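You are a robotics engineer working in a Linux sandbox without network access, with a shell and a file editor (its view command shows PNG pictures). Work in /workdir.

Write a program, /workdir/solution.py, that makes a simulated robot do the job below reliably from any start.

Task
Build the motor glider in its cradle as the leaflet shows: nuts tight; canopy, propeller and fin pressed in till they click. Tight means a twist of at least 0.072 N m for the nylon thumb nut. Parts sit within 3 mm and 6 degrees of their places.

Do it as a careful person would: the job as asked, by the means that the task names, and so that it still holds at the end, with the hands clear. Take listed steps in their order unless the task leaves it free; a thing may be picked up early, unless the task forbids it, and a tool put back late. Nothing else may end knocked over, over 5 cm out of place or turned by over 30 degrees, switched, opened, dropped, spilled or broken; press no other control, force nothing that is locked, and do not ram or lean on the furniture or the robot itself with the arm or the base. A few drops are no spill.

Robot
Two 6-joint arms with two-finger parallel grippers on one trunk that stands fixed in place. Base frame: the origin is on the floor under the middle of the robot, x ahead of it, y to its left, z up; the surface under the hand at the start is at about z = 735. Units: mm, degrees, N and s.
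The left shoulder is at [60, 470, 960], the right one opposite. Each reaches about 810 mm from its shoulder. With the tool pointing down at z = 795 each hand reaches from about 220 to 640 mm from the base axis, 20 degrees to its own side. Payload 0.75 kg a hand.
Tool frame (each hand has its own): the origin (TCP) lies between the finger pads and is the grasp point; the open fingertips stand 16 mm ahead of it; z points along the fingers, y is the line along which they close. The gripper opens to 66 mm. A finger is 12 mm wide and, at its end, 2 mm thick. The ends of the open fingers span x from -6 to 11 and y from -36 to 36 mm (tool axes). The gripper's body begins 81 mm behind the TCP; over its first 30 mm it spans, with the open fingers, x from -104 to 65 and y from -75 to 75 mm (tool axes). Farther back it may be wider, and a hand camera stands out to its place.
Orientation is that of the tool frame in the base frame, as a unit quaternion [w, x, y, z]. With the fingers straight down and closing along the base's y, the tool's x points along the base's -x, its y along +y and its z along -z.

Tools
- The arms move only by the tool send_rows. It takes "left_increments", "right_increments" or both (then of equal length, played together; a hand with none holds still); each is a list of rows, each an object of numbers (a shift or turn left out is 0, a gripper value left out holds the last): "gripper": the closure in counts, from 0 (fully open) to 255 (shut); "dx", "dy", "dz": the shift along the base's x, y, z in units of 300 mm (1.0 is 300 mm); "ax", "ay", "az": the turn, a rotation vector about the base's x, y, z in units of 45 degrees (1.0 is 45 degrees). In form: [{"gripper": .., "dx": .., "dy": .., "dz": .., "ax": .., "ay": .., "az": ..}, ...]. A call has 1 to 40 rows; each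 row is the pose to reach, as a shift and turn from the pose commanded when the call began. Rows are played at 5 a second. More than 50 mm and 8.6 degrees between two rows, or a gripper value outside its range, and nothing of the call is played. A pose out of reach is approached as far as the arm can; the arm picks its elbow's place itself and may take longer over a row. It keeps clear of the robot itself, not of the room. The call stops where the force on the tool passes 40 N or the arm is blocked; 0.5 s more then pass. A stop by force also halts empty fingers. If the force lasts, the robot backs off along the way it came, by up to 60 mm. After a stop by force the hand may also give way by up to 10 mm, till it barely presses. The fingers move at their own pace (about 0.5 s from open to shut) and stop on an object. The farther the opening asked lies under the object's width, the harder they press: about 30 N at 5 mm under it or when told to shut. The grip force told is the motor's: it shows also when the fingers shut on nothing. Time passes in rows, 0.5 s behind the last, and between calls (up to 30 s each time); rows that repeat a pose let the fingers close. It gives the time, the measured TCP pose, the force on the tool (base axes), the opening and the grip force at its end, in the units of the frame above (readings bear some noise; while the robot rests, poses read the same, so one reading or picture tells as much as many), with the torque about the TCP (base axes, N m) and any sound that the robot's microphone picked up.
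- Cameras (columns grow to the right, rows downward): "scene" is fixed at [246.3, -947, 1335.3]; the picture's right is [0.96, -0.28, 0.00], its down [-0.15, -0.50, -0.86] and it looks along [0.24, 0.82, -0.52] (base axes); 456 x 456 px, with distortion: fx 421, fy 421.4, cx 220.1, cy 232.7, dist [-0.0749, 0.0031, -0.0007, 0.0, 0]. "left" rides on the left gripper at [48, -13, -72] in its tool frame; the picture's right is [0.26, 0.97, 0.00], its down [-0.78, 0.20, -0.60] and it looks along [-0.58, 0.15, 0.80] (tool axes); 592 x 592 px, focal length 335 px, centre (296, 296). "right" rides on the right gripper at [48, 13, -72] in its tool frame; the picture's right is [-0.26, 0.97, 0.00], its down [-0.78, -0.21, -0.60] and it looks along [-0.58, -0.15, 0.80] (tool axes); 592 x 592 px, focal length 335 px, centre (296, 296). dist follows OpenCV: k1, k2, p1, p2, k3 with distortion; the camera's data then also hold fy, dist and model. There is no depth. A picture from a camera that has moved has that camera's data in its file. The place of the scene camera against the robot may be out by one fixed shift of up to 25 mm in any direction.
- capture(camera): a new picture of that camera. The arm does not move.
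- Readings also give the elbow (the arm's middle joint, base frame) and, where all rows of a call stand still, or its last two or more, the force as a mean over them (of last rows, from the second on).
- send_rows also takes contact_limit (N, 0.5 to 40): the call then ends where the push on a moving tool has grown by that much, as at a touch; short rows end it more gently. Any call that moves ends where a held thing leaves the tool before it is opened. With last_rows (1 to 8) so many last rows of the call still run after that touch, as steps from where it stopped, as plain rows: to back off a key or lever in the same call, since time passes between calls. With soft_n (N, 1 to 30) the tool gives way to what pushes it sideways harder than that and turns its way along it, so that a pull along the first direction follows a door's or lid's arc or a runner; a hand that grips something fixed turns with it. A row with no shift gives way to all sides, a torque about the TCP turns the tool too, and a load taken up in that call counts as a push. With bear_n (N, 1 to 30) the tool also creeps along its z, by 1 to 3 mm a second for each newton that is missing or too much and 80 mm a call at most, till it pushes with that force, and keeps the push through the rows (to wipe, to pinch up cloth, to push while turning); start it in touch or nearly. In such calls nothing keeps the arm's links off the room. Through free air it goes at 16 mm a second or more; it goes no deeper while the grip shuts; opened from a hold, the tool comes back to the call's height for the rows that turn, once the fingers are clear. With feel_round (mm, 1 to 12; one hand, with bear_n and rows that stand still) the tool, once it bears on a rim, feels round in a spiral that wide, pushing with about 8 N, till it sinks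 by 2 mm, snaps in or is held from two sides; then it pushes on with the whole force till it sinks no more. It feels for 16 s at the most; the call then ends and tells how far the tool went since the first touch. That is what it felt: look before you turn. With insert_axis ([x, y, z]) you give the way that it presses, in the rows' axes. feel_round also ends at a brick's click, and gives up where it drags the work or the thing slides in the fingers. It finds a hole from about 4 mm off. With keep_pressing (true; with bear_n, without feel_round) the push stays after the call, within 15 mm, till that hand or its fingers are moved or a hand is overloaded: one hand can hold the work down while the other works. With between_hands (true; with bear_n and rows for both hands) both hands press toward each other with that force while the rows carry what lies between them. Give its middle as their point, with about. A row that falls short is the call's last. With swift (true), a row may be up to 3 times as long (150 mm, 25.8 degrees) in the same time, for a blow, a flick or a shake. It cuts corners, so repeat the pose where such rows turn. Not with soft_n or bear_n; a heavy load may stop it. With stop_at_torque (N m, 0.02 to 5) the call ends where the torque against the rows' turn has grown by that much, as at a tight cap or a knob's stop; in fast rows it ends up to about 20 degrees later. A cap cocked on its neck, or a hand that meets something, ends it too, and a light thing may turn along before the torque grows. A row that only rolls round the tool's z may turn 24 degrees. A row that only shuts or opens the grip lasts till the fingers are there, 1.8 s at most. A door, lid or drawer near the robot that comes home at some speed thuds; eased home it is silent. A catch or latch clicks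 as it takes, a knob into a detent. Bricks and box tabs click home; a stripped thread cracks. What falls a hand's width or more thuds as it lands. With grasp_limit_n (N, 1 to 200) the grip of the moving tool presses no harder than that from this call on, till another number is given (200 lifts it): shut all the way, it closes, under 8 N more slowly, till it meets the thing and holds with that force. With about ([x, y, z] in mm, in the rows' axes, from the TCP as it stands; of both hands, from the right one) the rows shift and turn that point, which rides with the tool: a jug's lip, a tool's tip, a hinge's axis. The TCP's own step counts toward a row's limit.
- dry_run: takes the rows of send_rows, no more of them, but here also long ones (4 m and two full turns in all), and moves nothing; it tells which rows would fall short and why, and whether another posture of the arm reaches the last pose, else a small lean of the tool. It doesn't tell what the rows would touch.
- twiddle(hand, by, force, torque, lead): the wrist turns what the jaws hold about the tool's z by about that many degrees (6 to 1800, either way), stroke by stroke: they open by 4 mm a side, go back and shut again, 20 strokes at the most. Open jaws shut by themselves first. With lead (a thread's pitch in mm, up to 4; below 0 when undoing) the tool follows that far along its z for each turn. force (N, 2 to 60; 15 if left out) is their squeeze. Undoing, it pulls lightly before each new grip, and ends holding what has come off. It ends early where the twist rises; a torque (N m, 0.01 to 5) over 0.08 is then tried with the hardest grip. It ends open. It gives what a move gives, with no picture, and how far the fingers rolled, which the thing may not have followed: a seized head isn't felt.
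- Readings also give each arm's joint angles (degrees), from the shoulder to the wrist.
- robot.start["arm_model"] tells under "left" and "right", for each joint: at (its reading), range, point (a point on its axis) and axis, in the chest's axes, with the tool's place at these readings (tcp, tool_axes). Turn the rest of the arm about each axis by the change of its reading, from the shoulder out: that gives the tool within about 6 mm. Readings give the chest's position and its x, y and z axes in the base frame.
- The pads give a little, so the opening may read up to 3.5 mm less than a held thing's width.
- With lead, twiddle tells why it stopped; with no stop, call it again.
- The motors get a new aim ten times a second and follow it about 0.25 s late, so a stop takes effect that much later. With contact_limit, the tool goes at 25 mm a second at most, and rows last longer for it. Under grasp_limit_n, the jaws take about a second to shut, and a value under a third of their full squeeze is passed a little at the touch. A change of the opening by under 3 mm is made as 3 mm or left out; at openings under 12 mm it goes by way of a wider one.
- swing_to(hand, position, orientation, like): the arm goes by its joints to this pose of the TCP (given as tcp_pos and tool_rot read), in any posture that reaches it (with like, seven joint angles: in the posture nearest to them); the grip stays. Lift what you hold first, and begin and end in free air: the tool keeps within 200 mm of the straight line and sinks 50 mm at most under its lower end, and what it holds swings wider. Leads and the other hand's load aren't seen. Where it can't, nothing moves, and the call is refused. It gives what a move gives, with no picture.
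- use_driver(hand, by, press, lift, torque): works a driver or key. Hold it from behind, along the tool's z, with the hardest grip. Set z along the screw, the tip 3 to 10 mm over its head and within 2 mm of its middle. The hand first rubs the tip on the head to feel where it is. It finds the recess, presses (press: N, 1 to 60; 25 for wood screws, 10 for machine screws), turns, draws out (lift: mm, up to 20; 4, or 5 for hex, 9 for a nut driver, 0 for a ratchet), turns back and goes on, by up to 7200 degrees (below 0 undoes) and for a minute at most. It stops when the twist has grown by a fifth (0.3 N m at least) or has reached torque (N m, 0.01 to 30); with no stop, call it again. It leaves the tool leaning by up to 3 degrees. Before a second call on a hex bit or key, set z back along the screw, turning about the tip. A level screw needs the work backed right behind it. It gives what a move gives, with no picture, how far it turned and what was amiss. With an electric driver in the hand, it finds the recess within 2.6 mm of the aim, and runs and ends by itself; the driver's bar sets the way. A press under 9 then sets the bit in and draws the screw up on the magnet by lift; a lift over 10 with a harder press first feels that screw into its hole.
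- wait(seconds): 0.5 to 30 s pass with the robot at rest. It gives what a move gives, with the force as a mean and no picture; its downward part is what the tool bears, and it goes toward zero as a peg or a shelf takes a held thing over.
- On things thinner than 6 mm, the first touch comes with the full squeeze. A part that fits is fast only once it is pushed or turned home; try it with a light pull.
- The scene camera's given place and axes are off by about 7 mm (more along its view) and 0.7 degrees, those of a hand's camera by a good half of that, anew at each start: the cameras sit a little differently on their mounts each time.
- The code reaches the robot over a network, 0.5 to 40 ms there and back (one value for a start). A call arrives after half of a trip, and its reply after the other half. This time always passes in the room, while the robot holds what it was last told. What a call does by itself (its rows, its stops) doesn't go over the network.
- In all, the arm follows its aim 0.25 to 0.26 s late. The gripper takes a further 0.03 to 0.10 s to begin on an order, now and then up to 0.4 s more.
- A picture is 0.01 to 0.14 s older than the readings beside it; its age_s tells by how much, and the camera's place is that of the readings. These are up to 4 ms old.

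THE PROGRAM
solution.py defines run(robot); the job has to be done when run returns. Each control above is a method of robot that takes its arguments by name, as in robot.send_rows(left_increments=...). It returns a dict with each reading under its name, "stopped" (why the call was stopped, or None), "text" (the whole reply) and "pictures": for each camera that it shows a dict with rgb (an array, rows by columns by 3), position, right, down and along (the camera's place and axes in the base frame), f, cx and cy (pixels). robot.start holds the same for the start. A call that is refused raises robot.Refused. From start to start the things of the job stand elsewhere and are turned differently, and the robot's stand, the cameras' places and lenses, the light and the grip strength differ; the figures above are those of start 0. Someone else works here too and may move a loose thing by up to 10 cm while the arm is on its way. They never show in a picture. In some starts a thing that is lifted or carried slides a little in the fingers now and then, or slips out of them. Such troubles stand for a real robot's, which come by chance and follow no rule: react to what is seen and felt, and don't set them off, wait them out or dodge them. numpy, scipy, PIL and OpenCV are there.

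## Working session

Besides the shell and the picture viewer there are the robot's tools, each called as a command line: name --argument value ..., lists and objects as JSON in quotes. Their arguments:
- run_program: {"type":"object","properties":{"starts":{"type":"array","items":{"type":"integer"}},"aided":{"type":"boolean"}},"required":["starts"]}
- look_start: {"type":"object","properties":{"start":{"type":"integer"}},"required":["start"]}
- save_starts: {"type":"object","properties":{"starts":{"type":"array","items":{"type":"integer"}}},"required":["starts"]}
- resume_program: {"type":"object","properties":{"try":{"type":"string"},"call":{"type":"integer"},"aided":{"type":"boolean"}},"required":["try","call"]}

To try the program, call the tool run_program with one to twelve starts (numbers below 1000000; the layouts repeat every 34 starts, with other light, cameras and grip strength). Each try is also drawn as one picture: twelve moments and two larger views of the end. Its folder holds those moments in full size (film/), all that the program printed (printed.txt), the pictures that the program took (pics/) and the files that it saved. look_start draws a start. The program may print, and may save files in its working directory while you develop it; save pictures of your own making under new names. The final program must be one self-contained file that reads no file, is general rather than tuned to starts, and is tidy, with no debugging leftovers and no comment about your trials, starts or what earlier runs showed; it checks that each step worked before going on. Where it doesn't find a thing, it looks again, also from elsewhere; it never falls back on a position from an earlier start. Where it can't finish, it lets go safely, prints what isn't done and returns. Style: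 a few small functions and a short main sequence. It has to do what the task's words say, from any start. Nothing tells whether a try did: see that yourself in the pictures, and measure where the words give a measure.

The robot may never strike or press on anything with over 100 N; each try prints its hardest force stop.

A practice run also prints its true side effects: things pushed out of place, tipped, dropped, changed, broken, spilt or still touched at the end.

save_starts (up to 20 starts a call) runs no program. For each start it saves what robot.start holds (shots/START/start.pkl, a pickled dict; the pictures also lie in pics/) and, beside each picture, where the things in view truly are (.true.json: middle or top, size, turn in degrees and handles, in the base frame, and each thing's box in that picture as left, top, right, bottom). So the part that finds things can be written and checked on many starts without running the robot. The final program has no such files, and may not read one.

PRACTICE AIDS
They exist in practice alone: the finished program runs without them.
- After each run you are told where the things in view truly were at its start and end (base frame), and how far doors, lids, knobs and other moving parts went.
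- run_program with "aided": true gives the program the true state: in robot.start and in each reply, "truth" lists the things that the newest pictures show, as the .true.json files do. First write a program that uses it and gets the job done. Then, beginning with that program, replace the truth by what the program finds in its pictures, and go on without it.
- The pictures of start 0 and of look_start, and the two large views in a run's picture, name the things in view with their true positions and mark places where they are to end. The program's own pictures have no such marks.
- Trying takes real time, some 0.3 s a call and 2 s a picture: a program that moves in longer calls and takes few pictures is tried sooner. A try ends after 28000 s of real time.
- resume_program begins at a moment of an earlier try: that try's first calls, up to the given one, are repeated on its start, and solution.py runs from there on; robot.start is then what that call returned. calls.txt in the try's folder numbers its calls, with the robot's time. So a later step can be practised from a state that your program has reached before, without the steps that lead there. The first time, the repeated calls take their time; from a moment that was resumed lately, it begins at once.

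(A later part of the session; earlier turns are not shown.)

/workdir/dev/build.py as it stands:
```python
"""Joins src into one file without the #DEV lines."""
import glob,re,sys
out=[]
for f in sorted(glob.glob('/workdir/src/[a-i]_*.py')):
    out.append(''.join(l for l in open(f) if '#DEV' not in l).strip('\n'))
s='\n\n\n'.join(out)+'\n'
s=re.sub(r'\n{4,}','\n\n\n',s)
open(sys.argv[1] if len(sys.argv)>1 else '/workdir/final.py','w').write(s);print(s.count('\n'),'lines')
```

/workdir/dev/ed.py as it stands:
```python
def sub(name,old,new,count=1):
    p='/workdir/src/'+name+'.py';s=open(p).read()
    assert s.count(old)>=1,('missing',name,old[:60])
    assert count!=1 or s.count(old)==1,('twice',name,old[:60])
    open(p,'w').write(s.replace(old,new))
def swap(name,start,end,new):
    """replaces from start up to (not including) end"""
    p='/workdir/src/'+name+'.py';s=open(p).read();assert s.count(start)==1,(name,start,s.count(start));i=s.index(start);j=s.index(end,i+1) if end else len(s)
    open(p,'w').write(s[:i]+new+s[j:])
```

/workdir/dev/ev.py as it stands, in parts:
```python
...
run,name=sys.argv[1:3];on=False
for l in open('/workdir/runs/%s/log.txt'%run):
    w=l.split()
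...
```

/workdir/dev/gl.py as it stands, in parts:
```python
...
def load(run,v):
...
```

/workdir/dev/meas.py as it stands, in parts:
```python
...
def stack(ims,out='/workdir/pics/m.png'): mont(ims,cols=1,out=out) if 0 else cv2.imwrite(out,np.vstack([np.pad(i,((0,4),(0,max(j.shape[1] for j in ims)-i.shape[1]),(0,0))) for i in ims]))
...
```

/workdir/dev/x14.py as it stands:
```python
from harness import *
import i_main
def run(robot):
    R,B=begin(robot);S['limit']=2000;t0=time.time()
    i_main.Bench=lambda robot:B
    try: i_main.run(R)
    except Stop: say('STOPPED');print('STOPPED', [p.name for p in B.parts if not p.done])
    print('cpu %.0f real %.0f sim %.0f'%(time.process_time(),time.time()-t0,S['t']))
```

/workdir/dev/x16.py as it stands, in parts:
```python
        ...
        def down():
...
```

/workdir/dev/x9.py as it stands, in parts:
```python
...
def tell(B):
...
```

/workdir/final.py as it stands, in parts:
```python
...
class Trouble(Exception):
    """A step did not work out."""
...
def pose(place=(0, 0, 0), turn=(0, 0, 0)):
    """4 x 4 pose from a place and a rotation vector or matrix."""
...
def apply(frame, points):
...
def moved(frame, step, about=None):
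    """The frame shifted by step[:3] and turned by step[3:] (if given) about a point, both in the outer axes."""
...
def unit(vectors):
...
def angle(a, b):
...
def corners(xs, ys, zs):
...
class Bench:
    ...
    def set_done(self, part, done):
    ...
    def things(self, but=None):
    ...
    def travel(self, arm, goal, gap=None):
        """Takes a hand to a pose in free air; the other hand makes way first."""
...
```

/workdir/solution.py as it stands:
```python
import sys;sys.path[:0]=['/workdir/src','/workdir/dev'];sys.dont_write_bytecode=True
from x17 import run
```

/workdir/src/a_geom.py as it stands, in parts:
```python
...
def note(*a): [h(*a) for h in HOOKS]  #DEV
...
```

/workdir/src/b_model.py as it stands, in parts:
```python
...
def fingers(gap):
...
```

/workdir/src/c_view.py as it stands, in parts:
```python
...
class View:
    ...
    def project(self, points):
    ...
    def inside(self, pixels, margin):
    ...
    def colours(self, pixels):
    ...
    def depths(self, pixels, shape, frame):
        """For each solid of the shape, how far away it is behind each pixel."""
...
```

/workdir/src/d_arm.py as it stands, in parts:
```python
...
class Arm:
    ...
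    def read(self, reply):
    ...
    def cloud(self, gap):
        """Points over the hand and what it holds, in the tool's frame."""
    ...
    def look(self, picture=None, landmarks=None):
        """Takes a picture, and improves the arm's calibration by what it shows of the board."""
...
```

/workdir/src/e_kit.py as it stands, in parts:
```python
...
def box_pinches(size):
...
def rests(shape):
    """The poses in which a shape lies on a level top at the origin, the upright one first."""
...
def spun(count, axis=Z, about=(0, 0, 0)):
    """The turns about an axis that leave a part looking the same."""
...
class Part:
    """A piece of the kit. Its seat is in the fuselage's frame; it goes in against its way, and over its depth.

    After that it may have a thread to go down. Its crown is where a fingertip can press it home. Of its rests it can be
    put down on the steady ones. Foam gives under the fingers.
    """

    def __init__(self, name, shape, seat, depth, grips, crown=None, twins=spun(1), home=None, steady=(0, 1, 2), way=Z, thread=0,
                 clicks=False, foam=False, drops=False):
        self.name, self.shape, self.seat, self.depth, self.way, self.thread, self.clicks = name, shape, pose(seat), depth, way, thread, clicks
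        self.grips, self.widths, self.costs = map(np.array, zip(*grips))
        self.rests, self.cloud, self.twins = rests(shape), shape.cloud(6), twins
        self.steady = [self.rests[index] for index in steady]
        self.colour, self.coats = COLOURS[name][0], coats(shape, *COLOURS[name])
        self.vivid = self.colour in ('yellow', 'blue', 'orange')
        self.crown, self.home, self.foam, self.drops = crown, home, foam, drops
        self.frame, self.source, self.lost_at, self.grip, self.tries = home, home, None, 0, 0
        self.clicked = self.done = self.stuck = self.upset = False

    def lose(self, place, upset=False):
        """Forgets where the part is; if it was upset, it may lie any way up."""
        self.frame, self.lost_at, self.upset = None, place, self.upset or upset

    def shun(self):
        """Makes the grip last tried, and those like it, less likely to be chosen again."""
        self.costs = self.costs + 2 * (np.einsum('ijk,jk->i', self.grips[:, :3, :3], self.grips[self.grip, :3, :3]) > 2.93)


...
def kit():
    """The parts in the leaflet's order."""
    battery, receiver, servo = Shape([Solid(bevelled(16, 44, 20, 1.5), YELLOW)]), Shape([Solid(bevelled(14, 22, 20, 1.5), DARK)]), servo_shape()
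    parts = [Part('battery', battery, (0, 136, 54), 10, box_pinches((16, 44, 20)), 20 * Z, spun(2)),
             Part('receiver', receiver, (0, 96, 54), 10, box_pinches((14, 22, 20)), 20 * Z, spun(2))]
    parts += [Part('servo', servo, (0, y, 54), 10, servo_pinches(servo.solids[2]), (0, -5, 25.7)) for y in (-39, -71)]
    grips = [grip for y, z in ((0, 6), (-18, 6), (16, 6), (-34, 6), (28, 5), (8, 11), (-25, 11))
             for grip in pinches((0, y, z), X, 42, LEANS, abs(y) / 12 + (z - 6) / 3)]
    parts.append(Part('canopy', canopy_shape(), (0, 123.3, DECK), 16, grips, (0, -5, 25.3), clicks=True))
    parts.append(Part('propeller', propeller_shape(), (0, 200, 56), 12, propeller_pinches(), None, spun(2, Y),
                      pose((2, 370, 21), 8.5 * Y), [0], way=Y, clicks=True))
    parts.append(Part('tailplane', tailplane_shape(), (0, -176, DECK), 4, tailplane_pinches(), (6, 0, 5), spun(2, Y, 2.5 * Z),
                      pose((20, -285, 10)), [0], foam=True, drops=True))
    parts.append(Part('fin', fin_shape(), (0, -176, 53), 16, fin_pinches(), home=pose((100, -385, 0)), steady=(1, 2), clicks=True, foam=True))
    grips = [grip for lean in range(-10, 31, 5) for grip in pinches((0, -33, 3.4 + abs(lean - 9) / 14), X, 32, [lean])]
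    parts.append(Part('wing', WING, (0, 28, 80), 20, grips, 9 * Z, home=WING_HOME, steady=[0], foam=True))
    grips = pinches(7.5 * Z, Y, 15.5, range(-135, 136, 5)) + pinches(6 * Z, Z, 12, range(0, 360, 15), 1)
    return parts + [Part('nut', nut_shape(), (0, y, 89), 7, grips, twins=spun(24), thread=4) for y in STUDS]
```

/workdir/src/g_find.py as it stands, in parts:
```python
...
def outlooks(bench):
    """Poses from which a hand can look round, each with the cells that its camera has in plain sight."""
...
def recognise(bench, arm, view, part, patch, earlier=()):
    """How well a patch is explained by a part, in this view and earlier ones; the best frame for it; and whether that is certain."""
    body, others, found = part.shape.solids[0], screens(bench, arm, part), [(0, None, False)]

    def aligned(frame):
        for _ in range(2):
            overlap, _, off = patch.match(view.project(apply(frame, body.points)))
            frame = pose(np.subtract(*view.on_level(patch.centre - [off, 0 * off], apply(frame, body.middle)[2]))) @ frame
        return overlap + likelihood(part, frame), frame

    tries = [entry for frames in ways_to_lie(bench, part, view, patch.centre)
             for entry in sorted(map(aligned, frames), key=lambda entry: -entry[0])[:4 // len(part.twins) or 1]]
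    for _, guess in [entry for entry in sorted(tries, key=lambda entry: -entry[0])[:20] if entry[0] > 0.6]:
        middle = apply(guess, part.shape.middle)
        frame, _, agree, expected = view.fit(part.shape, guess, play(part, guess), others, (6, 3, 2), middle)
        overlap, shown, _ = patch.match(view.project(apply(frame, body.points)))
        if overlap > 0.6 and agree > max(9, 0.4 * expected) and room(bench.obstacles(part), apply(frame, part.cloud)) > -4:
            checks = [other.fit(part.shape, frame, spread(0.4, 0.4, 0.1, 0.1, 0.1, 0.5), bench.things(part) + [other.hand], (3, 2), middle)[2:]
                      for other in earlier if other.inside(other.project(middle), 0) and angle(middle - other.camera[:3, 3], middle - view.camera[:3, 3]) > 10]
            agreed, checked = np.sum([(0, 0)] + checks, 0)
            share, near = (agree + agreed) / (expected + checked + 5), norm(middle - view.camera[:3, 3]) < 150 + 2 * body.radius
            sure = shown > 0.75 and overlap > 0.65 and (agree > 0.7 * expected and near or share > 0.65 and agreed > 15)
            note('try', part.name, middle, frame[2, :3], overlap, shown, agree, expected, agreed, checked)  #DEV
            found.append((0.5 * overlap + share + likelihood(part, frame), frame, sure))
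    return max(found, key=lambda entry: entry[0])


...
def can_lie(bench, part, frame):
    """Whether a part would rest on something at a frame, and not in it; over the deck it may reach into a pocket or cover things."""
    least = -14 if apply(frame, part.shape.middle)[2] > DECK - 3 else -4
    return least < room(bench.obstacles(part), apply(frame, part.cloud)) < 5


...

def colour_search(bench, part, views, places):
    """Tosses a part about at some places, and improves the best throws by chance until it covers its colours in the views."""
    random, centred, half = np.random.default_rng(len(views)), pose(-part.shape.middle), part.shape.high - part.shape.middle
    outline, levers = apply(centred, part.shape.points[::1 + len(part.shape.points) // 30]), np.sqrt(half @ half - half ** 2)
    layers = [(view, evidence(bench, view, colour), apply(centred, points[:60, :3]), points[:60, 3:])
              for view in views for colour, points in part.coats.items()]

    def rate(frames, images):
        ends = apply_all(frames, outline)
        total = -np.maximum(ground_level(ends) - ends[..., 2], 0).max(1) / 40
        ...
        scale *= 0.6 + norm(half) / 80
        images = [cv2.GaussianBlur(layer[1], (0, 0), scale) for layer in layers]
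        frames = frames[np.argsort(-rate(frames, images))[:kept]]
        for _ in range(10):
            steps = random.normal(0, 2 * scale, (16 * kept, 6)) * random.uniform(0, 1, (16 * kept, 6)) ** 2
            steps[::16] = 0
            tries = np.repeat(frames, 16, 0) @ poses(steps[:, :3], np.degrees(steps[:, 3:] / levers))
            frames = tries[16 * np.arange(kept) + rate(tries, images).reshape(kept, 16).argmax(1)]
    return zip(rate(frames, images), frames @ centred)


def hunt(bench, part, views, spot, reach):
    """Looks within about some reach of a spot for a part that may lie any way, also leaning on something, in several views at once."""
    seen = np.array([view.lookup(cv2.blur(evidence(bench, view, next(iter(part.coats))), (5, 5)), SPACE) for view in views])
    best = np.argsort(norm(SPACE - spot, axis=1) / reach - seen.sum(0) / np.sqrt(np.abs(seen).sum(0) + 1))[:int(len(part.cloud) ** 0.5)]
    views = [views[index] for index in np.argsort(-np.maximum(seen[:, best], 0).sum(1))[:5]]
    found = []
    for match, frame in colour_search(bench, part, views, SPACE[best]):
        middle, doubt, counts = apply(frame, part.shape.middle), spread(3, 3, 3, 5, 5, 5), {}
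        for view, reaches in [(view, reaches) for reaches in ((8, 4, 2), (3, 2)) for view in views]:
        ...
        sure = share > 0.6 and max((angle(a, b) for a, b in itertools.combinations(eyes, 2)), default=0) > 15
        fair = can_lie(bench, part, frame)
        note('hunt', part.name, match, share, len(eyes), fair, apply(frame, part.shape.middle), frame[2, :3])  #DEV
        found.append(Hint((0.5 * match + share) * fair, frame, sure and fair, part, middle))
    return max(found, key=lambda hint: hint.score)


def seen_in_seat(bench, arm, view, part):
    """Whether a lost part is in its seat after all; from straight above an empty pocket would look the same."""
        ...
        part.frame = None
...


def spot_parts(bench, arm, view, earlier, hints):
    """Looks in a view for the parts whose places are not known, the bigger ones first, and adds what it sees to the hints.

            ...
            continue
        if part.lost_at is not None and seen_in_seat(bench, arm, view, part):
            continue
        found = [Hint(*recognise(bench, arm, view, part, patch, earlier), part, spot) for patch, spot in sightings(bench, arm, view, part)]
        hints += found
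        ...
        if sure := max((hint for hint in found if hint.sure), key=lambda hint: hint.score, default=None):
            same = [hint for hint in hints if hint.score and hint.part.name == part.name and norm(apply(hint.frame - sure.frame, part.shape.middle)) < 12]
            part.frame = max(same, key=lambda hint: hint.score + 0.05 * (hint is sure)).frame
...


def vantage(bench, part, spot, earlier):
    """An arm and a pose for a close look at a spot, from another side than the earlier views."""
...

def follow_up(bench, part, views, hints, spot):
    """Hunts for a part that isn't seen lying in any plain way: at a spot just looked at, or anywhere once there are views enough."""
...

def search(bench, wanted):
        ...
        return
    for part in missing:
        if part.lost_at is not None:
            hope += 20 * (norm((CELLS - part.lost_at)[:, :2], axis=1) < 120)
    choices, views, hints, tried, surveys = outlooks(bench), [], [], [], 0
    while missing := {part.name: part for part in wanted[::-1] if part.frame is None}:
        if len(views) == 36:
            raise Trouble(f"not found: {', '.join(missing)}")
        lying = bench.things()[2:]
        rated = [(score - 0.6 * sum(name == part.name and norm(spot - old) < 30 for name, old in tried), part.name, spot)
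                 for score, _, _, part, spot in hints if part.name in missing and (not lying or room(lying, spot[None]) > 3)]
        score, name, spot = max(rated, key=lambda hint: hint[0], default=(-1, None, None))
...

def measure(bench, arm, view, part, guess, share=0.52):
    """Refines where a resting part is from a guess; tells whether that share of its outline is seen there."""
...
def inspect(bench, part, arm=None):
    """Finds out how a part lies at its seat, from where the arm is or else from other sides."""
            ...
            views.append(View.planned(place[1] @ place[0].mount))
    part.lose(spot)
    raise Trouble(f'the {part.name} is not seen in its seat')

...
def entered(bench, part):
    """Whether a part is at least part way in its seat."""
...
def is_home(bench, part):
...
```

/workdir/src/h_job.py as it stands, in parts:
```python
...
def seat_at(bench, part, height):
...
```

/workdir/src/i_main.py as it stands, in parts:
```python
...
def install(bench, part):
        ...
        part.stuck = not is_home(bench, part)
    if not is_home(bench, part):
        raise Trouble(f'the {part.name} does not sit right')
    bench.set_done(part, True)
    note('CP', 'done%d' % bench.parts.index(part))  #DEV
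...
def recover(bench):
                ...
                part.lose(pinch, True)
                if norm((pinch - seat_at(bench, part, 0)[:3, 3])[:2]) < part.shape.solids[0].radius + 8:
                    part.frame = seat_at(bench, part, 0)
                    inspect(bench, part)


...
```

View /workdir/pics/m.png

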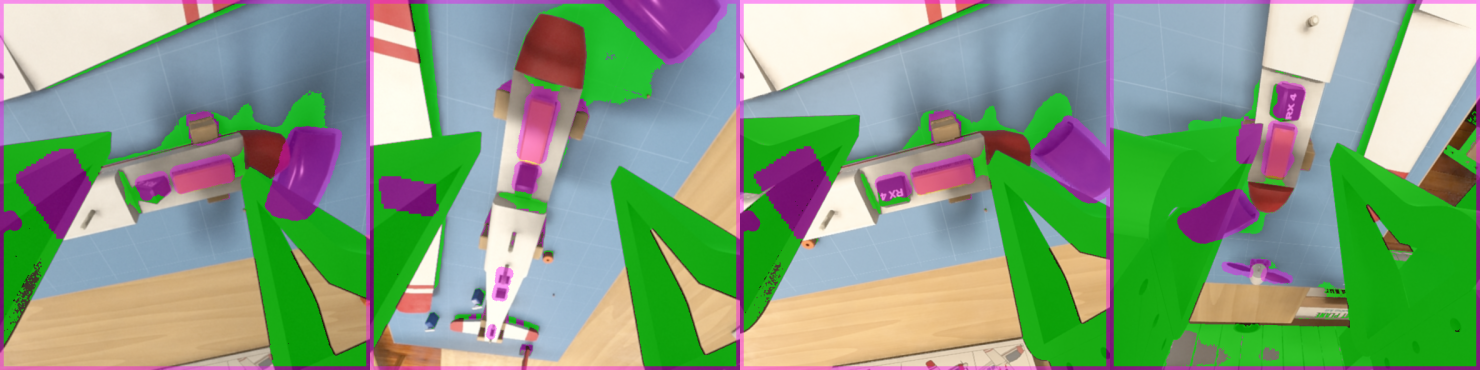

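```bash
cd /workdir/dev; cat > e4.py <<'EOF'
from ed import *
sub('g_find','''def colour_search(bench, part, views, places):
    """Tosses a part about at some places, and improves the best throws by chance until it covers its colours in the views."""''',
'''def colour_search(bench, part, views, places, guesses):
    """Tosses a part about at some places, and improves the best throws by chance until it covers its colours in the views.

    Gives those frames and the guesses, each with its rating.
    """''')
sub('g_find','''    return zip(rate(frames, images), frames @ centred)
''','''    frames = np.array([*frames, *(guess @ inv(centred) for guess in guesses)])
    return zip(rate(frames, images), frames @ centred)


def seat_near(bench, part, place):
    """The middle of a part in its seat if that is about under a place, else None."""
    middle = apply(bench.fuselage @ part.seat, part.shape.middle)
    return middle if place is not None and norm((place - middle)[:2]) < 45 else None


def wedged(bench, part):
    """Frames in which a part may stick in its seat: straight at some depth, or with one edge up."""
    seat, (width, length, _) = bench.fuselage @ part.seat, part.shape.high - part.shape.low
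    tilts = [np.degrees(np.arcsin(np.clip(share * part.depth / side, -0.85, 0.85))) * axis
             for share in (-2, -1, 1, 2) for axis, side in ((X, length), (Y, width))]
    steps = [np.r_[share * (part.depth + part.thread) * part.way, 0, 0, 0] for share in (0, 0.5, 1)]
    return [moved(seat, step, apply(seat, part.shape.middle)) for step in steps + [np.r_[0.4 * part.depth * part.way, tilt] for tilt in tilts]]
''')
sub('g_find','colour_search(bench, part, views, SPACE[best]):','colour_search(bench, part, views, SPACE[best], [] if seat_near(bench, part, spot) is None else wedged(bench, part)):')
swap('g_find','def seen_in_seat(','def spot_parts(','')
sub('g_find','''        if part.lost_at is not None and seen_in_seat(bench, arm, view, part):
            continue
''','')
sub('g_find','''    for part in missing:
        if part.lost_at is not None:
            hope += 20 * (norm((CELLS - part.lost_at)[:, :2], axis=1) < 120)
    choices, views, hints, tried, surveys = outlooks(bench), [], [], [], 0
''','''    choices, views, hints, tried, surveys = outlooks(bench), [], [], [], 0
    for part in missing:
        if part.lost_at is not None:
            hope += 20 * (norm((CELLS - part.lost_at)[:, :2], axis=1) < 120)
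        if (spot := seat_near(bench, part, part.lost_at)) is not None:
            hints.append(Hint(2.2, None, False, part, spot))
''')
sub('g_find','same = [hint for hint in hints if hint.score and hint.part.name','same = [hint for hint in hints if hint.frame is not None and hint.part.name')
sub('g_find','(agree > 0.7 * expected and near or share > 0.65 and agreed > 15)','(agree > 0.7 * expected and near and not part.upset or share > 0.65 and agreed > 15)')
sub('g_find','''    part.lose(spot)
    raise Trouble(f'the {part.name} is not seen in its seat')''','''    part.lose(spot, True)
    raise Trouble(f'the {part.name} is not seen in its seat')''')
sub('i_main','''                if norm((pinch - seat_at(bench, part, 0)[:3, 3])[:2]) < part.shape.solids[0].radius + 8:
                    part.frame = seat_at(bench, part, 0)
                    inspect(bench, part)
''','')
sub('i_main','''    if not is_home(bench, part):
        raise''','''    if not is_home(bench, part):
        part.lose(seat_at(bench, part, 0)[:3, 3], True)
        raise''')
EOF
python e4.py; python hu.py 051_start208:receiver:38:2:15,100,70:v 051_start208:receiver:38:1,3,6:15,100,70 051_start211:receiver:34:1,2,3,5:15,100,70 051_start215:canopy:60:2,3,4:15,123,76 | cut -c1-150
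```

```text
      0.63 0.13 0 True [ 8.78 81.77 67.4 ] [-0.45 0.89 -0.09]
      0.63 0.15 0 True [ 8.89 81.47 67.39] [-0.46 0.88 -0.07]
      0.63 0.24 0 True [13.01 87.14 72.71] [ 0.89 -0.42 -0.17]
      0.63 0.24 0 True [12.41 86.89 72.57] [ 0.91 -0.4 -0.14]
      0.61 0.23 0 True [11.89 86.77 71.66] [ 0.81 -0.56 -0.17]
      0.63 0.19 0 True [12.01 86.86 71.77] [ 0.83 -0.52 -0.22]
      0.03 0.56 1 True [14.7 95.7 66.38] [-0. 0. 1.]
      0.08 0.51 1 True [14.75 93.33 68.27] [-0. 0.01 1. ]
      0.07 0.49 1 True [15.03 93.9 70.46] [0.05 0.01 1. ]
      0.17 0.60 2 True [14.17 96.68 67.86] [-0.02 -0.86 0.52]
      0.01 0.22 0 True [16.86 96.82 67.81] [0.81 0.01 0.58]
      0.09 0.45 1 True [14.59 95.7 68.77] [-0.01 -0.43 0.9 ]
      0.05 0.26 0 True [15.77 96.45 68.19] [0.69 0.02 0.72]
      0.06 0.78 2 True [14.75 95.62 67.1 ] [0.01 0.55 0.84]
      -0.01 0.18 0 True [14.69 96.59 67.98] [-0.71 0. 0.7 ]
      0.02 0.58 1 True [14.59 96.41 65.13] [-0.01 0.84 0.55]
      -0.01 0.16 0 True [14.69 96.59 67.98] [-0.85 0. 0.53]
051_start208 receiver 2 0.81 True mid [15. 96. 67.] z 53 81 tilt 33 | T [14. 97. 68.] [53. 82.] 36 1.5s
051_start208 receiver 1 0.61 False mid [13. 98. 69.] z 55 83 tilt 57 | T [14. 97. 68.] [53. 82.] 36 0.7s
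051_start208 receiver 3 0.81 True mid [15. 96. 67.] z 53 80 tilt 34 | T [14. 97. 68.] [53. 82.] 36 2.1s
051_start208 receiver 6 0.79 True mid [14. 96. 69.] z 55 82 tilt 35 | T [15. 96. 68.] [53. 82.] 36 3.6s
051_start211 receiver 1 0.81 False mid [18. 96. 67.] z 56 78 tilt 49 | T [17. 96. 68.] [56. 80.] 50 0.7s
051_start211 receiver 2 0.86 True mid [17. 96. 68.] z 57 79 tilt 49 | T [17. 96. 68.] [56. 80.] 50 1.5s
051_start211 receiver 3 0.84 True mid [17. 96. 68.] z 57 79 tilt 49 | T [17. 96. 68.] [56. 80.] 50 2.0s
051_start211 receiver 5 0.86 True mid [17. 96. 68.] z 57 79 tilt 49 | T [17. 96. 68.] [56. 80.] 50 2.8s
051_start215 canopy 2 1.02 True mid [  6. 126.  74.] z 57 87 tilt 12 | T [  5. 126.  73.] [54. 93.] 15 1.7s
051_start215 canopy 3 1.03 True mid [  6. 127.  74.] z 56 88 tilt 14 | T [  5. 126.  73.] [54. 93.] 15 2.5s
051_start215 canopy 4 1.01 True mid [  6. 127.  74.] z 56 88 tilt 14 | T [  5. 126.  73.] [54. 93.] 15 3.1s
```

```bash
cd /workdir/dev; cat > t1.py <<'EOF'
from gl import *
import glob
# empty pocket test
for run in ('048_start188','048_start190','048_start191','048_start195','051_start213'):
    L=open('/workdir/runs/%s/log.txt'%run).read().split('\n');vs=[int(l.split()[2][1:]) for l in L if ' seated battery' in l or (' load battery' in l)]
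    vs=sorted(set(vs))[-4:];V=[load(run,v) for v in vs];B=V[-1][0];part=B.parts[1];part.frame=None
    for a in B.arms:a.load=None
    B.set_done(B.parts[0],True);B.parts[0].frame=B.fuselage@B.parts[0].seat
    a_geom.HOOKS[:]=[lambda *a:a[3]>.4 and print('     ',*map(fmt,a[2:]))]
    h=hunt(B,part,[v[2] for v in V],np.array([15,96,64.]),15);print(run,vs,h.score,h.sure,h.spot)
a_geom.HOOKS[:]=[]
rows=[]
for k,(w,l) in enumerate(((8,22),(7,11))):
    ims=[]
    for run in ('048_start188','048_start190','048_start191','048_start195','051_start213','048_start196'):
        L=open('/workdir/runs/%s/log.txt'%run).read().split('\n');name=('battery','receiver')[k]
        best={}
        for v in sorted({int(x.split()[2][1:])+1 for x in L if ' measure '+name in x or ' spotted '+name in x})[:5]:
          for v in (v-1,):
            B,arm,view=load(run,v);f=load(run,v+1)[0].parts[k].frame
            if f is None: continue
            e=apply(inv(f),view.camera[:3,3])-(0,0,10)
            for s in(1,-1):
                q=s*unit(e)[0]/norm(e)*335
                if q>best.get(s,(0.3,))[0]:
                    u,z=np.meshgrid(np.linspace(-l,l,l*8),np.linspace(20,0,80));P=np.stack([0*u+s*w,s*u,z],-1)
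                    best[s]=(q,view.colours(view.project(apply(f,P))))
        for s,(q,im) in best.items():
            im=(255*(im[...,::-1]/255)**.7).astype('u1').copy();cv2.putText(im,'%d %.1f'%(s,q),(0,10),0,.35,(0,0,255));ims.append(np.pad(im,((0,2),(0,2),(0,0))))
    rows.append(np.hstack(ims))
W=max(r.shape[1] for r in rows);cv2.imwrite('/workdir/pics/m.png',np.vstack([np.pad(r,((0,0),(0,W-r.shape[1]),(0,0))) for r in rows]))
EOF
python t1.py
```

```text
      -0.01 0.82 4 False [15.59 96.53 60.36] [0.03 0. 1. ]
      -0.03 0.82 4 False [15.54 96.36 60.62] [ 0.01 -0.02 1. ]
      -0.07 0.87 4 True [15.2 96.26 61.07] [-0.04 -0.02 1. ]
      -0.04 0.42 1 True [15.46 96.28 63.86] [-0.02 -0.84 0.53]
      -0.04 0.75 4 True [15.44 94.41 62.78] [-0.02 -0.37 0.93]
      -0.13 0.66 3 True [15.41 96.69 62.51] [-0.03 0.34 0.94]
      -0.15 0.40 0 True [15.69 95.65 66.74] [-0.16 0.84 0.52]
048_start188 [31, 32, 33, 34] 0.8325650488187967 False [15.44 96.25 74.4 ]
      0.14 0.63 2 True [18.18 74.09 72.07] [ 0.15 -0.62 0.77]
      -0.01 0.81 4 False [14.77 96.86 60.4 ] [-0.02 0.01 1. ]
      -0.06 0.83 4 False [14.73 96.89 60.47] [-0.03 0.02 1. ]
      -0.12 0.71 4 True [15.21 97.35 64.14] [-0.06 0.02 1. ]
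      -0.12 0.56 3 True [14.64 96.22 63.82] [-0.1 -0.82 0.56]
      -0.16 0.86 4 True [14.54 94.81 62.84] [-0.1 -0.31 0.95]
      -0.16 0.64 3 True [14.62 96. 62.54] [-0.09 0.24 0.97]
      -0.10 0.66 4 True [11.02 96.95 64.08] [-0.7 0.07 0.71]
      -0.12 0.73 4 True [14.7 94.54 63.39] [-0.08 0.86 0.5 ]
048_start190 [26, 27, 28, 29] 0.7802243189102851 False [14.45 96.19 68.15]
      -0.00 0.75 4 True [14.99 95.77 61.25] [ 0.02 -0.03 1. ]
      -0.02 0.84 4 True [14.57 96.25 61.62] [-0.04 0.04 1. ]
      -0.07 0.74 4 True [15.02 96.03 62.98] [-0.02 0.02 1. ]
      -0.11 0.59 2 True [14.86 98.57 64.83] [-0.01 -0.84 0.55]
      -0.13 0.48 1 True [14.02 96.3 63.72] [-0.15 -0.47 0.87]
      -0.16 0.81 4 True [14.95 98.13 63.32] [-0.02 0.29 0.96]
      -0.10 0.47 2 True [14.82 96.18 63.98] [-0.01 0.86 0.51]
048_start191 [31, 32, 33, 34] 0.8325437429138208 False [14.28 96.   68.71]
      -0.01 0.42 1 True [12.35 96.03 65.01] [ 0.02 -0. 1. ]
048_start195 [46, 47, 48, 49] 0.4108255273317071 False [14.48 98.19 64.18]
      -0.01 0.75 1 False [14.02 96.26 57.66] [-0.01 0. 1. ]
      -0.02 0.43 0 True [13.65 94.59 67.63] [ 0.08 -0.03 1. ]
      -0.07 0.49 1 True [12.83 96.36 73.65] [ 0.11 -0. 0.99]
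      -0.07 0.48 2 True [13.94 94.67 68.34] [ 0.13 -0.84 0.53]
      -0.01 0.60 1 True [13.24 94.61 65.14] [ 0.04 -0.43 0.9 ]
      -0.02 0.49 1 True [14.14 93.71 67.19] [0.13 0.46 0.88]
      -0.02 0.75 2 True [12.96 94.03 61.26] [-0.02 0.88 0.48]
051_start213 [28, 29, 30, 31] 0.738826136291653 False [14.45 95.44 68.17]
```

View /workdir/pics/m.png

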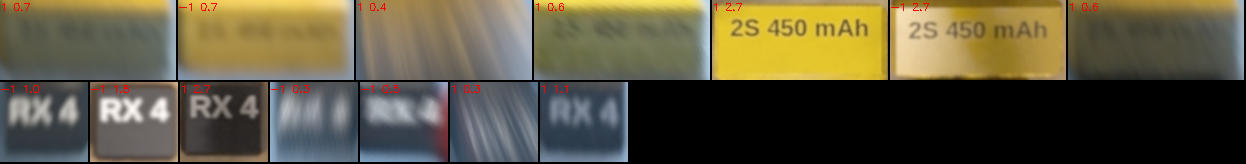

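```bash
cd /workdir/dev; cat > e5.py <<'EOF'
from ed import *
sub('g_find','[2] > DECK - 3 else -4','[2] > DECK - 1 else -4')
sub('g_find','fair = can_lie(bench, part, frame)','fair = match > -0.02 and can_lie(bench, part, frame)')
sub('g_find','Hint((0.5 * match + share) * fair,','Hint((0.5 * match + share + 0.03 * frame[2, 2]) * fair,')
sub('g_find','''def measure(bench, arm, view, part, guess, share=0.52):''','''def lettering(bench, view, part, frame):
    """How much more print a view shows on the upper half of a box's side than on the lower one."""
    half, eye = part.shape.high, apply(inv(frame), view.camera[:3, 3]) - part.shape.middle
    face = apply(frame, corners([np.sign(eye[0]) * half[0]], np.arange(2.5 - half[1], half[1] - 2.4, 0.4), np.r_[4:9, 11:16] + 0.5))
    pixels, away = view.project(face), norm(face - view.camera[:3, 3], axis=1)
    seen = view.inside(pixels, 2) & np.all([view.depths(pixels, *thing).min(0) > away for thing in bench.things(part) + [view.hand]], 0)
    if seen.mean() < 0.98 or abs(unit(eye)[0]) < 0.3:
        return 0
    shades = np.log(view.colours(pixels.reshape(-1, 10, 2)).sum(2) + 40)
    grain = np.abs(shades - cv2.blur(shades, (1, 9))).mean(0)
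    return (grain[5:].mean() - grain[:5].mean()) / (grain.mean() + 0.004)


def read_label(bench, part):
    """Finds out which way up a box is that has fallen over; its outline doesn't tell."""
    turns, views, votes = spun(4 if part.name == 'receiver' else 2, X, part.shape.middle), [], 0
    while len(views) < 3 and np.max(votes) < 0.6 and (place := vantage(bench, part, apply(part.frame, part.shape.middle), views)):
        bench.travel(*place, 66)
        views.append(place[0].look())
        measure(bench, place[0], views[-1], part, part.frame)
        votes += np.array([lettering(bench, views[-1], part, frame) for frame in part.frame @ turns])
        note('label', part.name, votes)  #DEV
    if np.max(votes) > 0.3:
        frame = part.frame @ turns[votes.argmax()]
        part.frame = pose(np.subtract(*[apply(each, part.shape.points)[:, 2].min() for each in (part.frame, frame)]) * Z) @ frame


def measure(bench, arm, view, part, guess, share=0.52):''')
EOF
python e5.py; cat > t2.py <<'EOF'
from gl import *
import glob
for d in sorted(glob.glob('/workdir/runs/04[68]_*')+glob.glob('/workdir/runs/051*')):
  run=d.split('/')[-1];L=open(d+'/log.txt').read().split('\n')
  for k,name in enumerate(('battery','receiver')):
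    out=[]
    for v in sorted({int(x.split()[2][1:]) for x in L if ' measure '+name in x or ' spotted '+name in x})[:3]:
        try: B,arm,view=load(run,v);f=load(run,v+1)[0].parts[k].frame
        except Exception: continue
        if f is None: continue
        p=B.parts[k];e=apply(inv(f),view.camera[:3,3])-(0,0,10);T=spun(4 if k else 2,X,p.shape.middle)
        s=np.array([lettering(B,view,p,g) for g in f@T])
        if s.any(): out.append('t%d d%d c%.1f %s'%(angle(f[:3,2],Z),norm(e),abs(unit(e)[0]),s[:2].round(1) if k else s[0].round(1)))
    if out: print(run[-3:],name[0],*out,sep=' | ')
EOF
python t2.py | cut -c1-130
```

```text
171 | r | t89 d173 c1.0 [1.2 0. ] | t89 d153 c1.0 [0.8 0. ]
172 | r | t0 d163 c0.4 [1.7 0.3]
173 | b | t0 d188 c0.3 0.4
173 | r | t0 d161 c0.4 [ 1.1 -0.3]
174 | r | t0 d653 c0.4 [-0.1 -0.1]
175 | b | t89 d340 c0.9 1.0 | t89 d192 c0.9 1.4
175 | r | t0 d158 c0.5 [1.5 0.2]
176 | b | t0 d181 c0.3 0.7
177 | b | t0 d319 c0.4 0.5
177 | r | t0 d378 c0.7 [ 1.6 -0. ]
178 | b | t0 d183 c0.4 1.0
178 | r | t89 d173 c1.0 [1.9 0.6] | t89 d141 c0.7 [ 1.7 -0.5] | t89 d111 c0.7 [ 1.8 -0.5]
179 | b | t89 d201 c0.8 1.3 | t89 d139 c1.0 1.6 | t89 d113 c1.0 1.7
179 | r | t89 d165 c0.9 [-0.2  0.9]
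180 | b | t90 d151 c1.0 1.7 | t89 d134 c0.5 1.6 | t89 d105 c0.4 1.5
180 | r | t0 d160 c0.5 [1.6 0.2]
181 | b | t0 d186 c0.5 0.8
181 | r | t0 d161 c0.6 [1.6 0.1]
182 | b | t0 d186 c0.4 0.7
182 | r | t90 d164 c1.0 [0.6 0.1] | t89 d141 c0.5 [1.7 0.4] | t90 d117 c0.4 [1.7 0.7]
188 | b | t0 d183 c0.4 0.6
188 | r | t0 d162 c0.5 [ 1.6 -0.1]
189 | b | t0 d185 c0.3 0.8
190 | b | t0 d293 c0.6 0.7
190 | r | t90 d180 c1.0 [ 1.8 -0.4] | t90 d151 c1.0 [1.8 0.4] | t90 d118 c1.0 [1.7 0.4]
191 | b | t0 d312 c0.5 0.8
192 | b | t0 d188 c0.4 0.9
192 | r | t90 d319 c0.8 [ 1.6 -0. ] | t90 d141 c0.5 [1.8 0.2] | t90 d110 c0.4 [1.7 0.2]
194 | b | t0 d190 c0.4 0.8
194 | r | t0 d368 c0.5 [0.8 0.1]
195 | b | t89 d200 c0.8 1.6 | t89 d136 c0.9 1.8 | t89 d114 c0.9 1.8
195 | r | t0 d368 c0.6 [ 1.3 -0.1]
196 | b | t0 d183 c0.3 0.5
198 | r | t0 d290 c0.4 [0.9 0.2]
204 | b | t0 d183 c0.3 1.0
204 | r | t0 d352 c0.6 [1.3 0.1]
205 | r | t0 d346 c0.6 [ 0.8 -0.1]
207 | b | t0 d185 c0.3 0.9
207 | r | t0 d189 c0.4 [ 1.4 -0.2]
208 | r | t0 d664 c0.4 [-0.3  0. ]
209 | b | t89 d196 c0.9 1.6 | t89 d144 c1.0 1.7 | t89 d113 c1.0 1.8
209 | r | t0 d273 c0.7 [1.7 0.2]
211 | b | t0 d185 c0.5 1.0
211 | r | t0 d307 c0.4 [ 0.9 -0.2]
212 | b | t0 d183 c0.4 0.8
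212 | r | t89 d175 c1.0 [ 1.8 -0.5] | t89 d141 c0.7 [1.8 0.5] | t89 d107 c0.7 [1.7 0.4]
213 | b | t94 d138 c0.9 1.5 | t91 d113 c0.9 1.6 | t90 d128 c0.5 1.5
213 | r | t0 d162 c0.5 [1.4 0.2]
215 | b | t0 d184 c0.5 0.7
215 | r | t0 d387 c0.4 [0.1 0.1]
```

```bash
cd /workdir/dev; cat > e6.py <<'EOF'
from ed import *
swap('g_find','def lettering(','def measure(bench','')
sub('g_find','''def follow_up(''','''def lettering(bench, view, part, frame):
    """How much more print a view shows on the upper half of a box's side than on the lower one."""
    half, eye = part.shape.high, apply(inv(frame), view.camera[:3, 3]) - part.shape.middle
    face = apply(frame, corners([np.sign(eye[0]) * half[0]], np.arange(2.5 - half[1], half[1] - 2.4, 0.4), np.r_[4:9, 11:16] + 0.5))
    pixels, away = view.project(face), norm(face - view.camera[:3, 3], axis=1)
    seen = view.inside(pixels, 2) & np.all([view.depths(pixels, *thing).min(0) > away for thing in bench.things(part) + [view.hand]], 0)
    if seen.mean() < 0.98 or abs(unit(eye)[0]) < 0.3 or norm(eye) > 400:
        return 0
    shades = np.log(view.colours(pixels.reshape(-1, 10, 2)).sum(2) + 40)
    grain = np.abs(shades - cv2.blur(shades, (1, 9))).mean(0)
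    return (grain[5:].mean() - grain[:5].mean()) / (grain.mean() + 0.004)


def read_label(bench, part, views):
    """Finds out which way up a box is, which its outline doesn't tell, from these views and more if need be."""
    for attempt in range(4):
        votes = np.array([sum(lettering(bench, view, part, frame) for view in views) for frame in part.frame @ part.flips])
        note('label', part.name, votes, part.frame[2, :3])  #DEV
        if votes.max() > 0.55 or attempt == 3 or not (place := vantage(bench, part, apply(part.frame, part.shape.middle), views)):
            break
        bench.travel(*place, 66)
        views.append(place[0].look())
        measure(bench, place[0], views[-1], part, part.frame)
    if votes.max() > 0.4:
        frame = part.frame @ part.flips[votes.argmax()]
        part.frame = pose(np.subtract(*[apply(each, part.shape.points)[:, 2].min() for each in (part.frame, frame)]) * Z) @ frame


def follow_up(''')
sub('g_find','if len(views) == 36:','if len(views) >= 40:')
sub('g_find','''            views.append(place[0].look())
            spot_parts(bench, place[0], views[-1], views[:-1], hints)
            for part in sought:
                if part.frame is None:
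                    follow_up(bench, part, views, hints, spot)
''','''            views.append(place[0].look())
            boxes = [part for part in bench.parts if part.frame is None and len(part.flips) > 1]
            spot_parts(bench, place[0], views[-1], views[:-1], hints)
            for part in sought:
                if part.frame is None:
                    follow_up(bench, part, views, hints, spot)
            for part in boxes:
                if part.frame is not None and not entered(bench, part):
                    read_label(bench, part, views)
''')
sub('e_kit','''    After that it may have a thread to go down. Its crown is where a fingertip can press it home. Of its rests it can be
    put down on the steady ones. Foam gives under the fingers.''','''    After that it may have a thread to go down. Its crown is where a fingertip can press it home. Of its rests it can be
    put down on the steady ones. Foam gives under the fingers. Its twins are turns that make no difference, and its flips
    those that only its label tells apart.''')
sub('e_kit','''crown=None, twins=spun(1), home=None, steady=(0, 1, 2), way=Z, thread=0,
                 clicks=False''','''crown=None, twins=spun(1), home=None, steady=(0, 1, 2), way=Z, thread=0,
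                 flips=1, clicks=False''')
sub('e_kit','self.rests, self.cloud, self.twins = rests(shape), shape.cloud(6), twins','self.rests, self.cloud, self.twins, self.flips = rests(shape), shape.cloud(6), twins, spun(flips, X, shape.middle)')
sub('e_kit','box_pinches((16, 44, 20)), 20 * Z, spun(2))','box_pinches((16, 44, 20)), 20 * Z, spun(2), flips=2)')
sub('e_kit','box_pinches((14, 22, 20)), 20 * Z, spun(2))','box_pinches((14, 22, 20)), 20 * Z, spun(2), flips=4)')
EOF
python e6.py; python ev.py 051_start205 fin | cut -c1-160;python ev.py 051_start208 fin | cut -c1-160; python ev.py 051_start215 fin | cut -c1-160 | head; python ev.py 046_start174 fin | cut -c1-160 | head -5
```

```text
341 v103 PLAN fin right 22 True 0.00 0.21 [ 15.9 -176.77 53.06] | [  97 -386   42] y0 t8 [ 0 84]
343 v104 TROUBLE the fin is not where it was | [  97 -386   42] y0 t8 [ 0 84]
347 v105 PLAN fin right 22 True 8.46 0.21 [ 15.9 -176.77 53.06] | [  97 -386   42] y0 t8 [ 0 84]
355 v107 gripped 2.00 33.90 5.00 [-0.62 -2.28 0.78] [0.3 0.2 4.2] |
359 v108 INJECT fin [ 60.7 -254.33 102.51] 0.00 |
359 v108 TROUBLE stopped in row 3: the held thing left the tool | [  97 -387   42] y0 t7 [ 0 84]
366 v110 spotted fin 1.28 [ 42.65 -340.33 2.45] [1. 0. 0.] |
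366 v110 PLAN fin right 68 True 54.90 38.12 [ 15.9 -176.77 53.06] | [  44 -339    2] y-4 t90 [0 5]
373 v112 TROUBLE the hand does not get there | [  44 -339    2] y-4 t90 [0 5]
375 v112 PLAN fin right 48 False 4.99 5.00 [ -13.15 -348.15 2.5 ] | [  44 -339    2] y-4 t90 [0 5]
383 v114 gripped 40.00 4.10 43.50 [-0.95 -1.09 -0.29] [-1.1 0.8 2.7] |
395 v116 PLAN fin right 68 True 55.00 38.12 [ 15.9 -176.77 53.06] | [  -5 -387   46] y89 t93 [40 52]
403 v118 gripped 0.00 3.40 43.50 [ 0.28 -1.17 1.93] [-1.4 0.4 3.9] |
403 v118 TROUBLE the fin was missed | [  -4 -383    2] y98 t90 [0 5]
409 v120 spotted fin 1.30 [ -25.7 -351.73 2.48] [ 1. 0. -0.] |
409 v120 PLAN fin right 68 True 55.08 38.12 [ 15.9 -176.77 53.06] | [ -24 -352    2] y99 t90 [0 5]
419 v122 gripped 0.00 1.90 43.50 [ 1.19 -1.31 11.26] [-0.8 -2.4 1. ] |
419 v122 TROUBLE the fin was missed | [ -24 -352    2] y99 t90 [0 5]
474 v137 PLAN fin right 22 True 0.00 0.13 [ 16.25 -176.89 52.84] | [ 102 -388   42] y0 t0 [ 0 84]
483 v139 gripped 2.10 28.40 5.00 [-0.19 0.1 -0.99] [0. 0.5 5. ] |
487 v140 INJECT fin [ 79.44 -304.2 82.54] 0.00 |
487 v140 TROUBLE stopped in row 3: the held thing left the tool | [ 102 -387   42] y0 t0 [ 0 84]
495 v143 spotted fin 1.20 [ 95.65 -455.57 29.51] [-0.02 0.95 -0.32] |
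495 v143 TROUBLE the fin cannot be reached | [  95 -456   31] y180 t109 [-14  76]
501 v145 spotted fin 1.34 [ 94.74 -455.9 29.05] [ 0. 0.95 -0.31] |
501 v145 TROUBLE the fin cannot be reached | [  95 -456   31] y180 t109 [-14  76]
507 v147 spotted fin 1.35 [ 94.81 -456.09 29.21] [-0. 0.95 -0.31] |
507 v147 TROUBLE the fin cannot be reached | [  95 -456   31] y180 t109 [-14  76]
513 v149 spotted fin 1.34 [ 94.85 -455.92 28.9 ] [ 0. 0.95 -0.31] |
513 v149 TROUBLE the fin cannot be reached | [  95 -456   31] y180 t109 [-14  76]
539 v156 TROUBLE the wing sits badly in the fingers | [  95 -456   31] y180 t109 [-14  76]
842 v264 PLAN fin right 22 True 0.00 0.34 [ 22.97 -181.16 51.16] | [ 103 -387   42] y0 t0 [ 0 84]
850 v266 gripped 2.10 33.30 5.00 [-0.67 -0.28 0.16] [1.8 0.4 4.3] |
857 v268 INJECT fin [ 22.25 -183.96 103.77] 0.00 |
857 v268 TROUBLE stopped in row 3: the held thing left the tool | [  -2 -185  141] y1 t0 [ 99 184]
861 v269 seated fin (0, 62) (7, 62) [ 1.88 -0.36 1. -2.17 -5.52 1.6 ] | [  35 -323    2] y-74 t90 [0 5]
863 v270 seated fin (0, 56) (4, 75) [0. 0. 0. 0. 0. 0.] | [  35 -323    2] y-74 t90 [0 5]
863 v270 TROUBLE the fin is not seen in its seat | [  35 -323    2] y-74 t90 [0 5]
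867 v272 spotted fin 1.41 [ 33.82 -322.88 2.47] [ 1. -0. 0.] |
867 v272 PLAN fin right 66 True 49.98 42.49 [ 22.97 -181.16 51.16] | [  35 -323    2] y-74 t90 [0 5]
875 v274 gripped 0.00 17.10 43.50 [-0.08 1.55 -0.61] [-2.7 -2.5 3.8] |
390 v120 PLAN fin right 22 True 0.00 0.15 [ 15.51 -177.09 53.05] | [  97 -387   42] y0 t8 [ 0 84]
399 v122 gripped 2.00 32.80 5 [-0.15 -0.05 0.24] [0.2 0.5 2.5] |
402 v123 TROUBLE stopped in row 8 (right hand): the held thing left the tool; the commanded | [  97 -387   42] y0 t8 [ 0 84]
409 v125 spotted fin 1.13 [ 53.72 -334.63 2.5 ] [ 1. -0. 0.] |
409 v125 TROUBLE the fin cannot be reached | [  51 -334    9] y57 t96 [ 0 18]
```

```bash
cd /workdir; python dev/build.py; python dev/names.py; sed -i "s/S\['limit'\]=2000/S['limit']=1700/" dev/x14.py; sed -i 's/from x[0-9]* import/from x14 import/' solution.py; cat solution.py
```

```text
2369 lines
import sys;sys.path[:0]=['/workdir/src','/workdir/dev'];sys.dont_write_bytecode=True
from x14 import run
```

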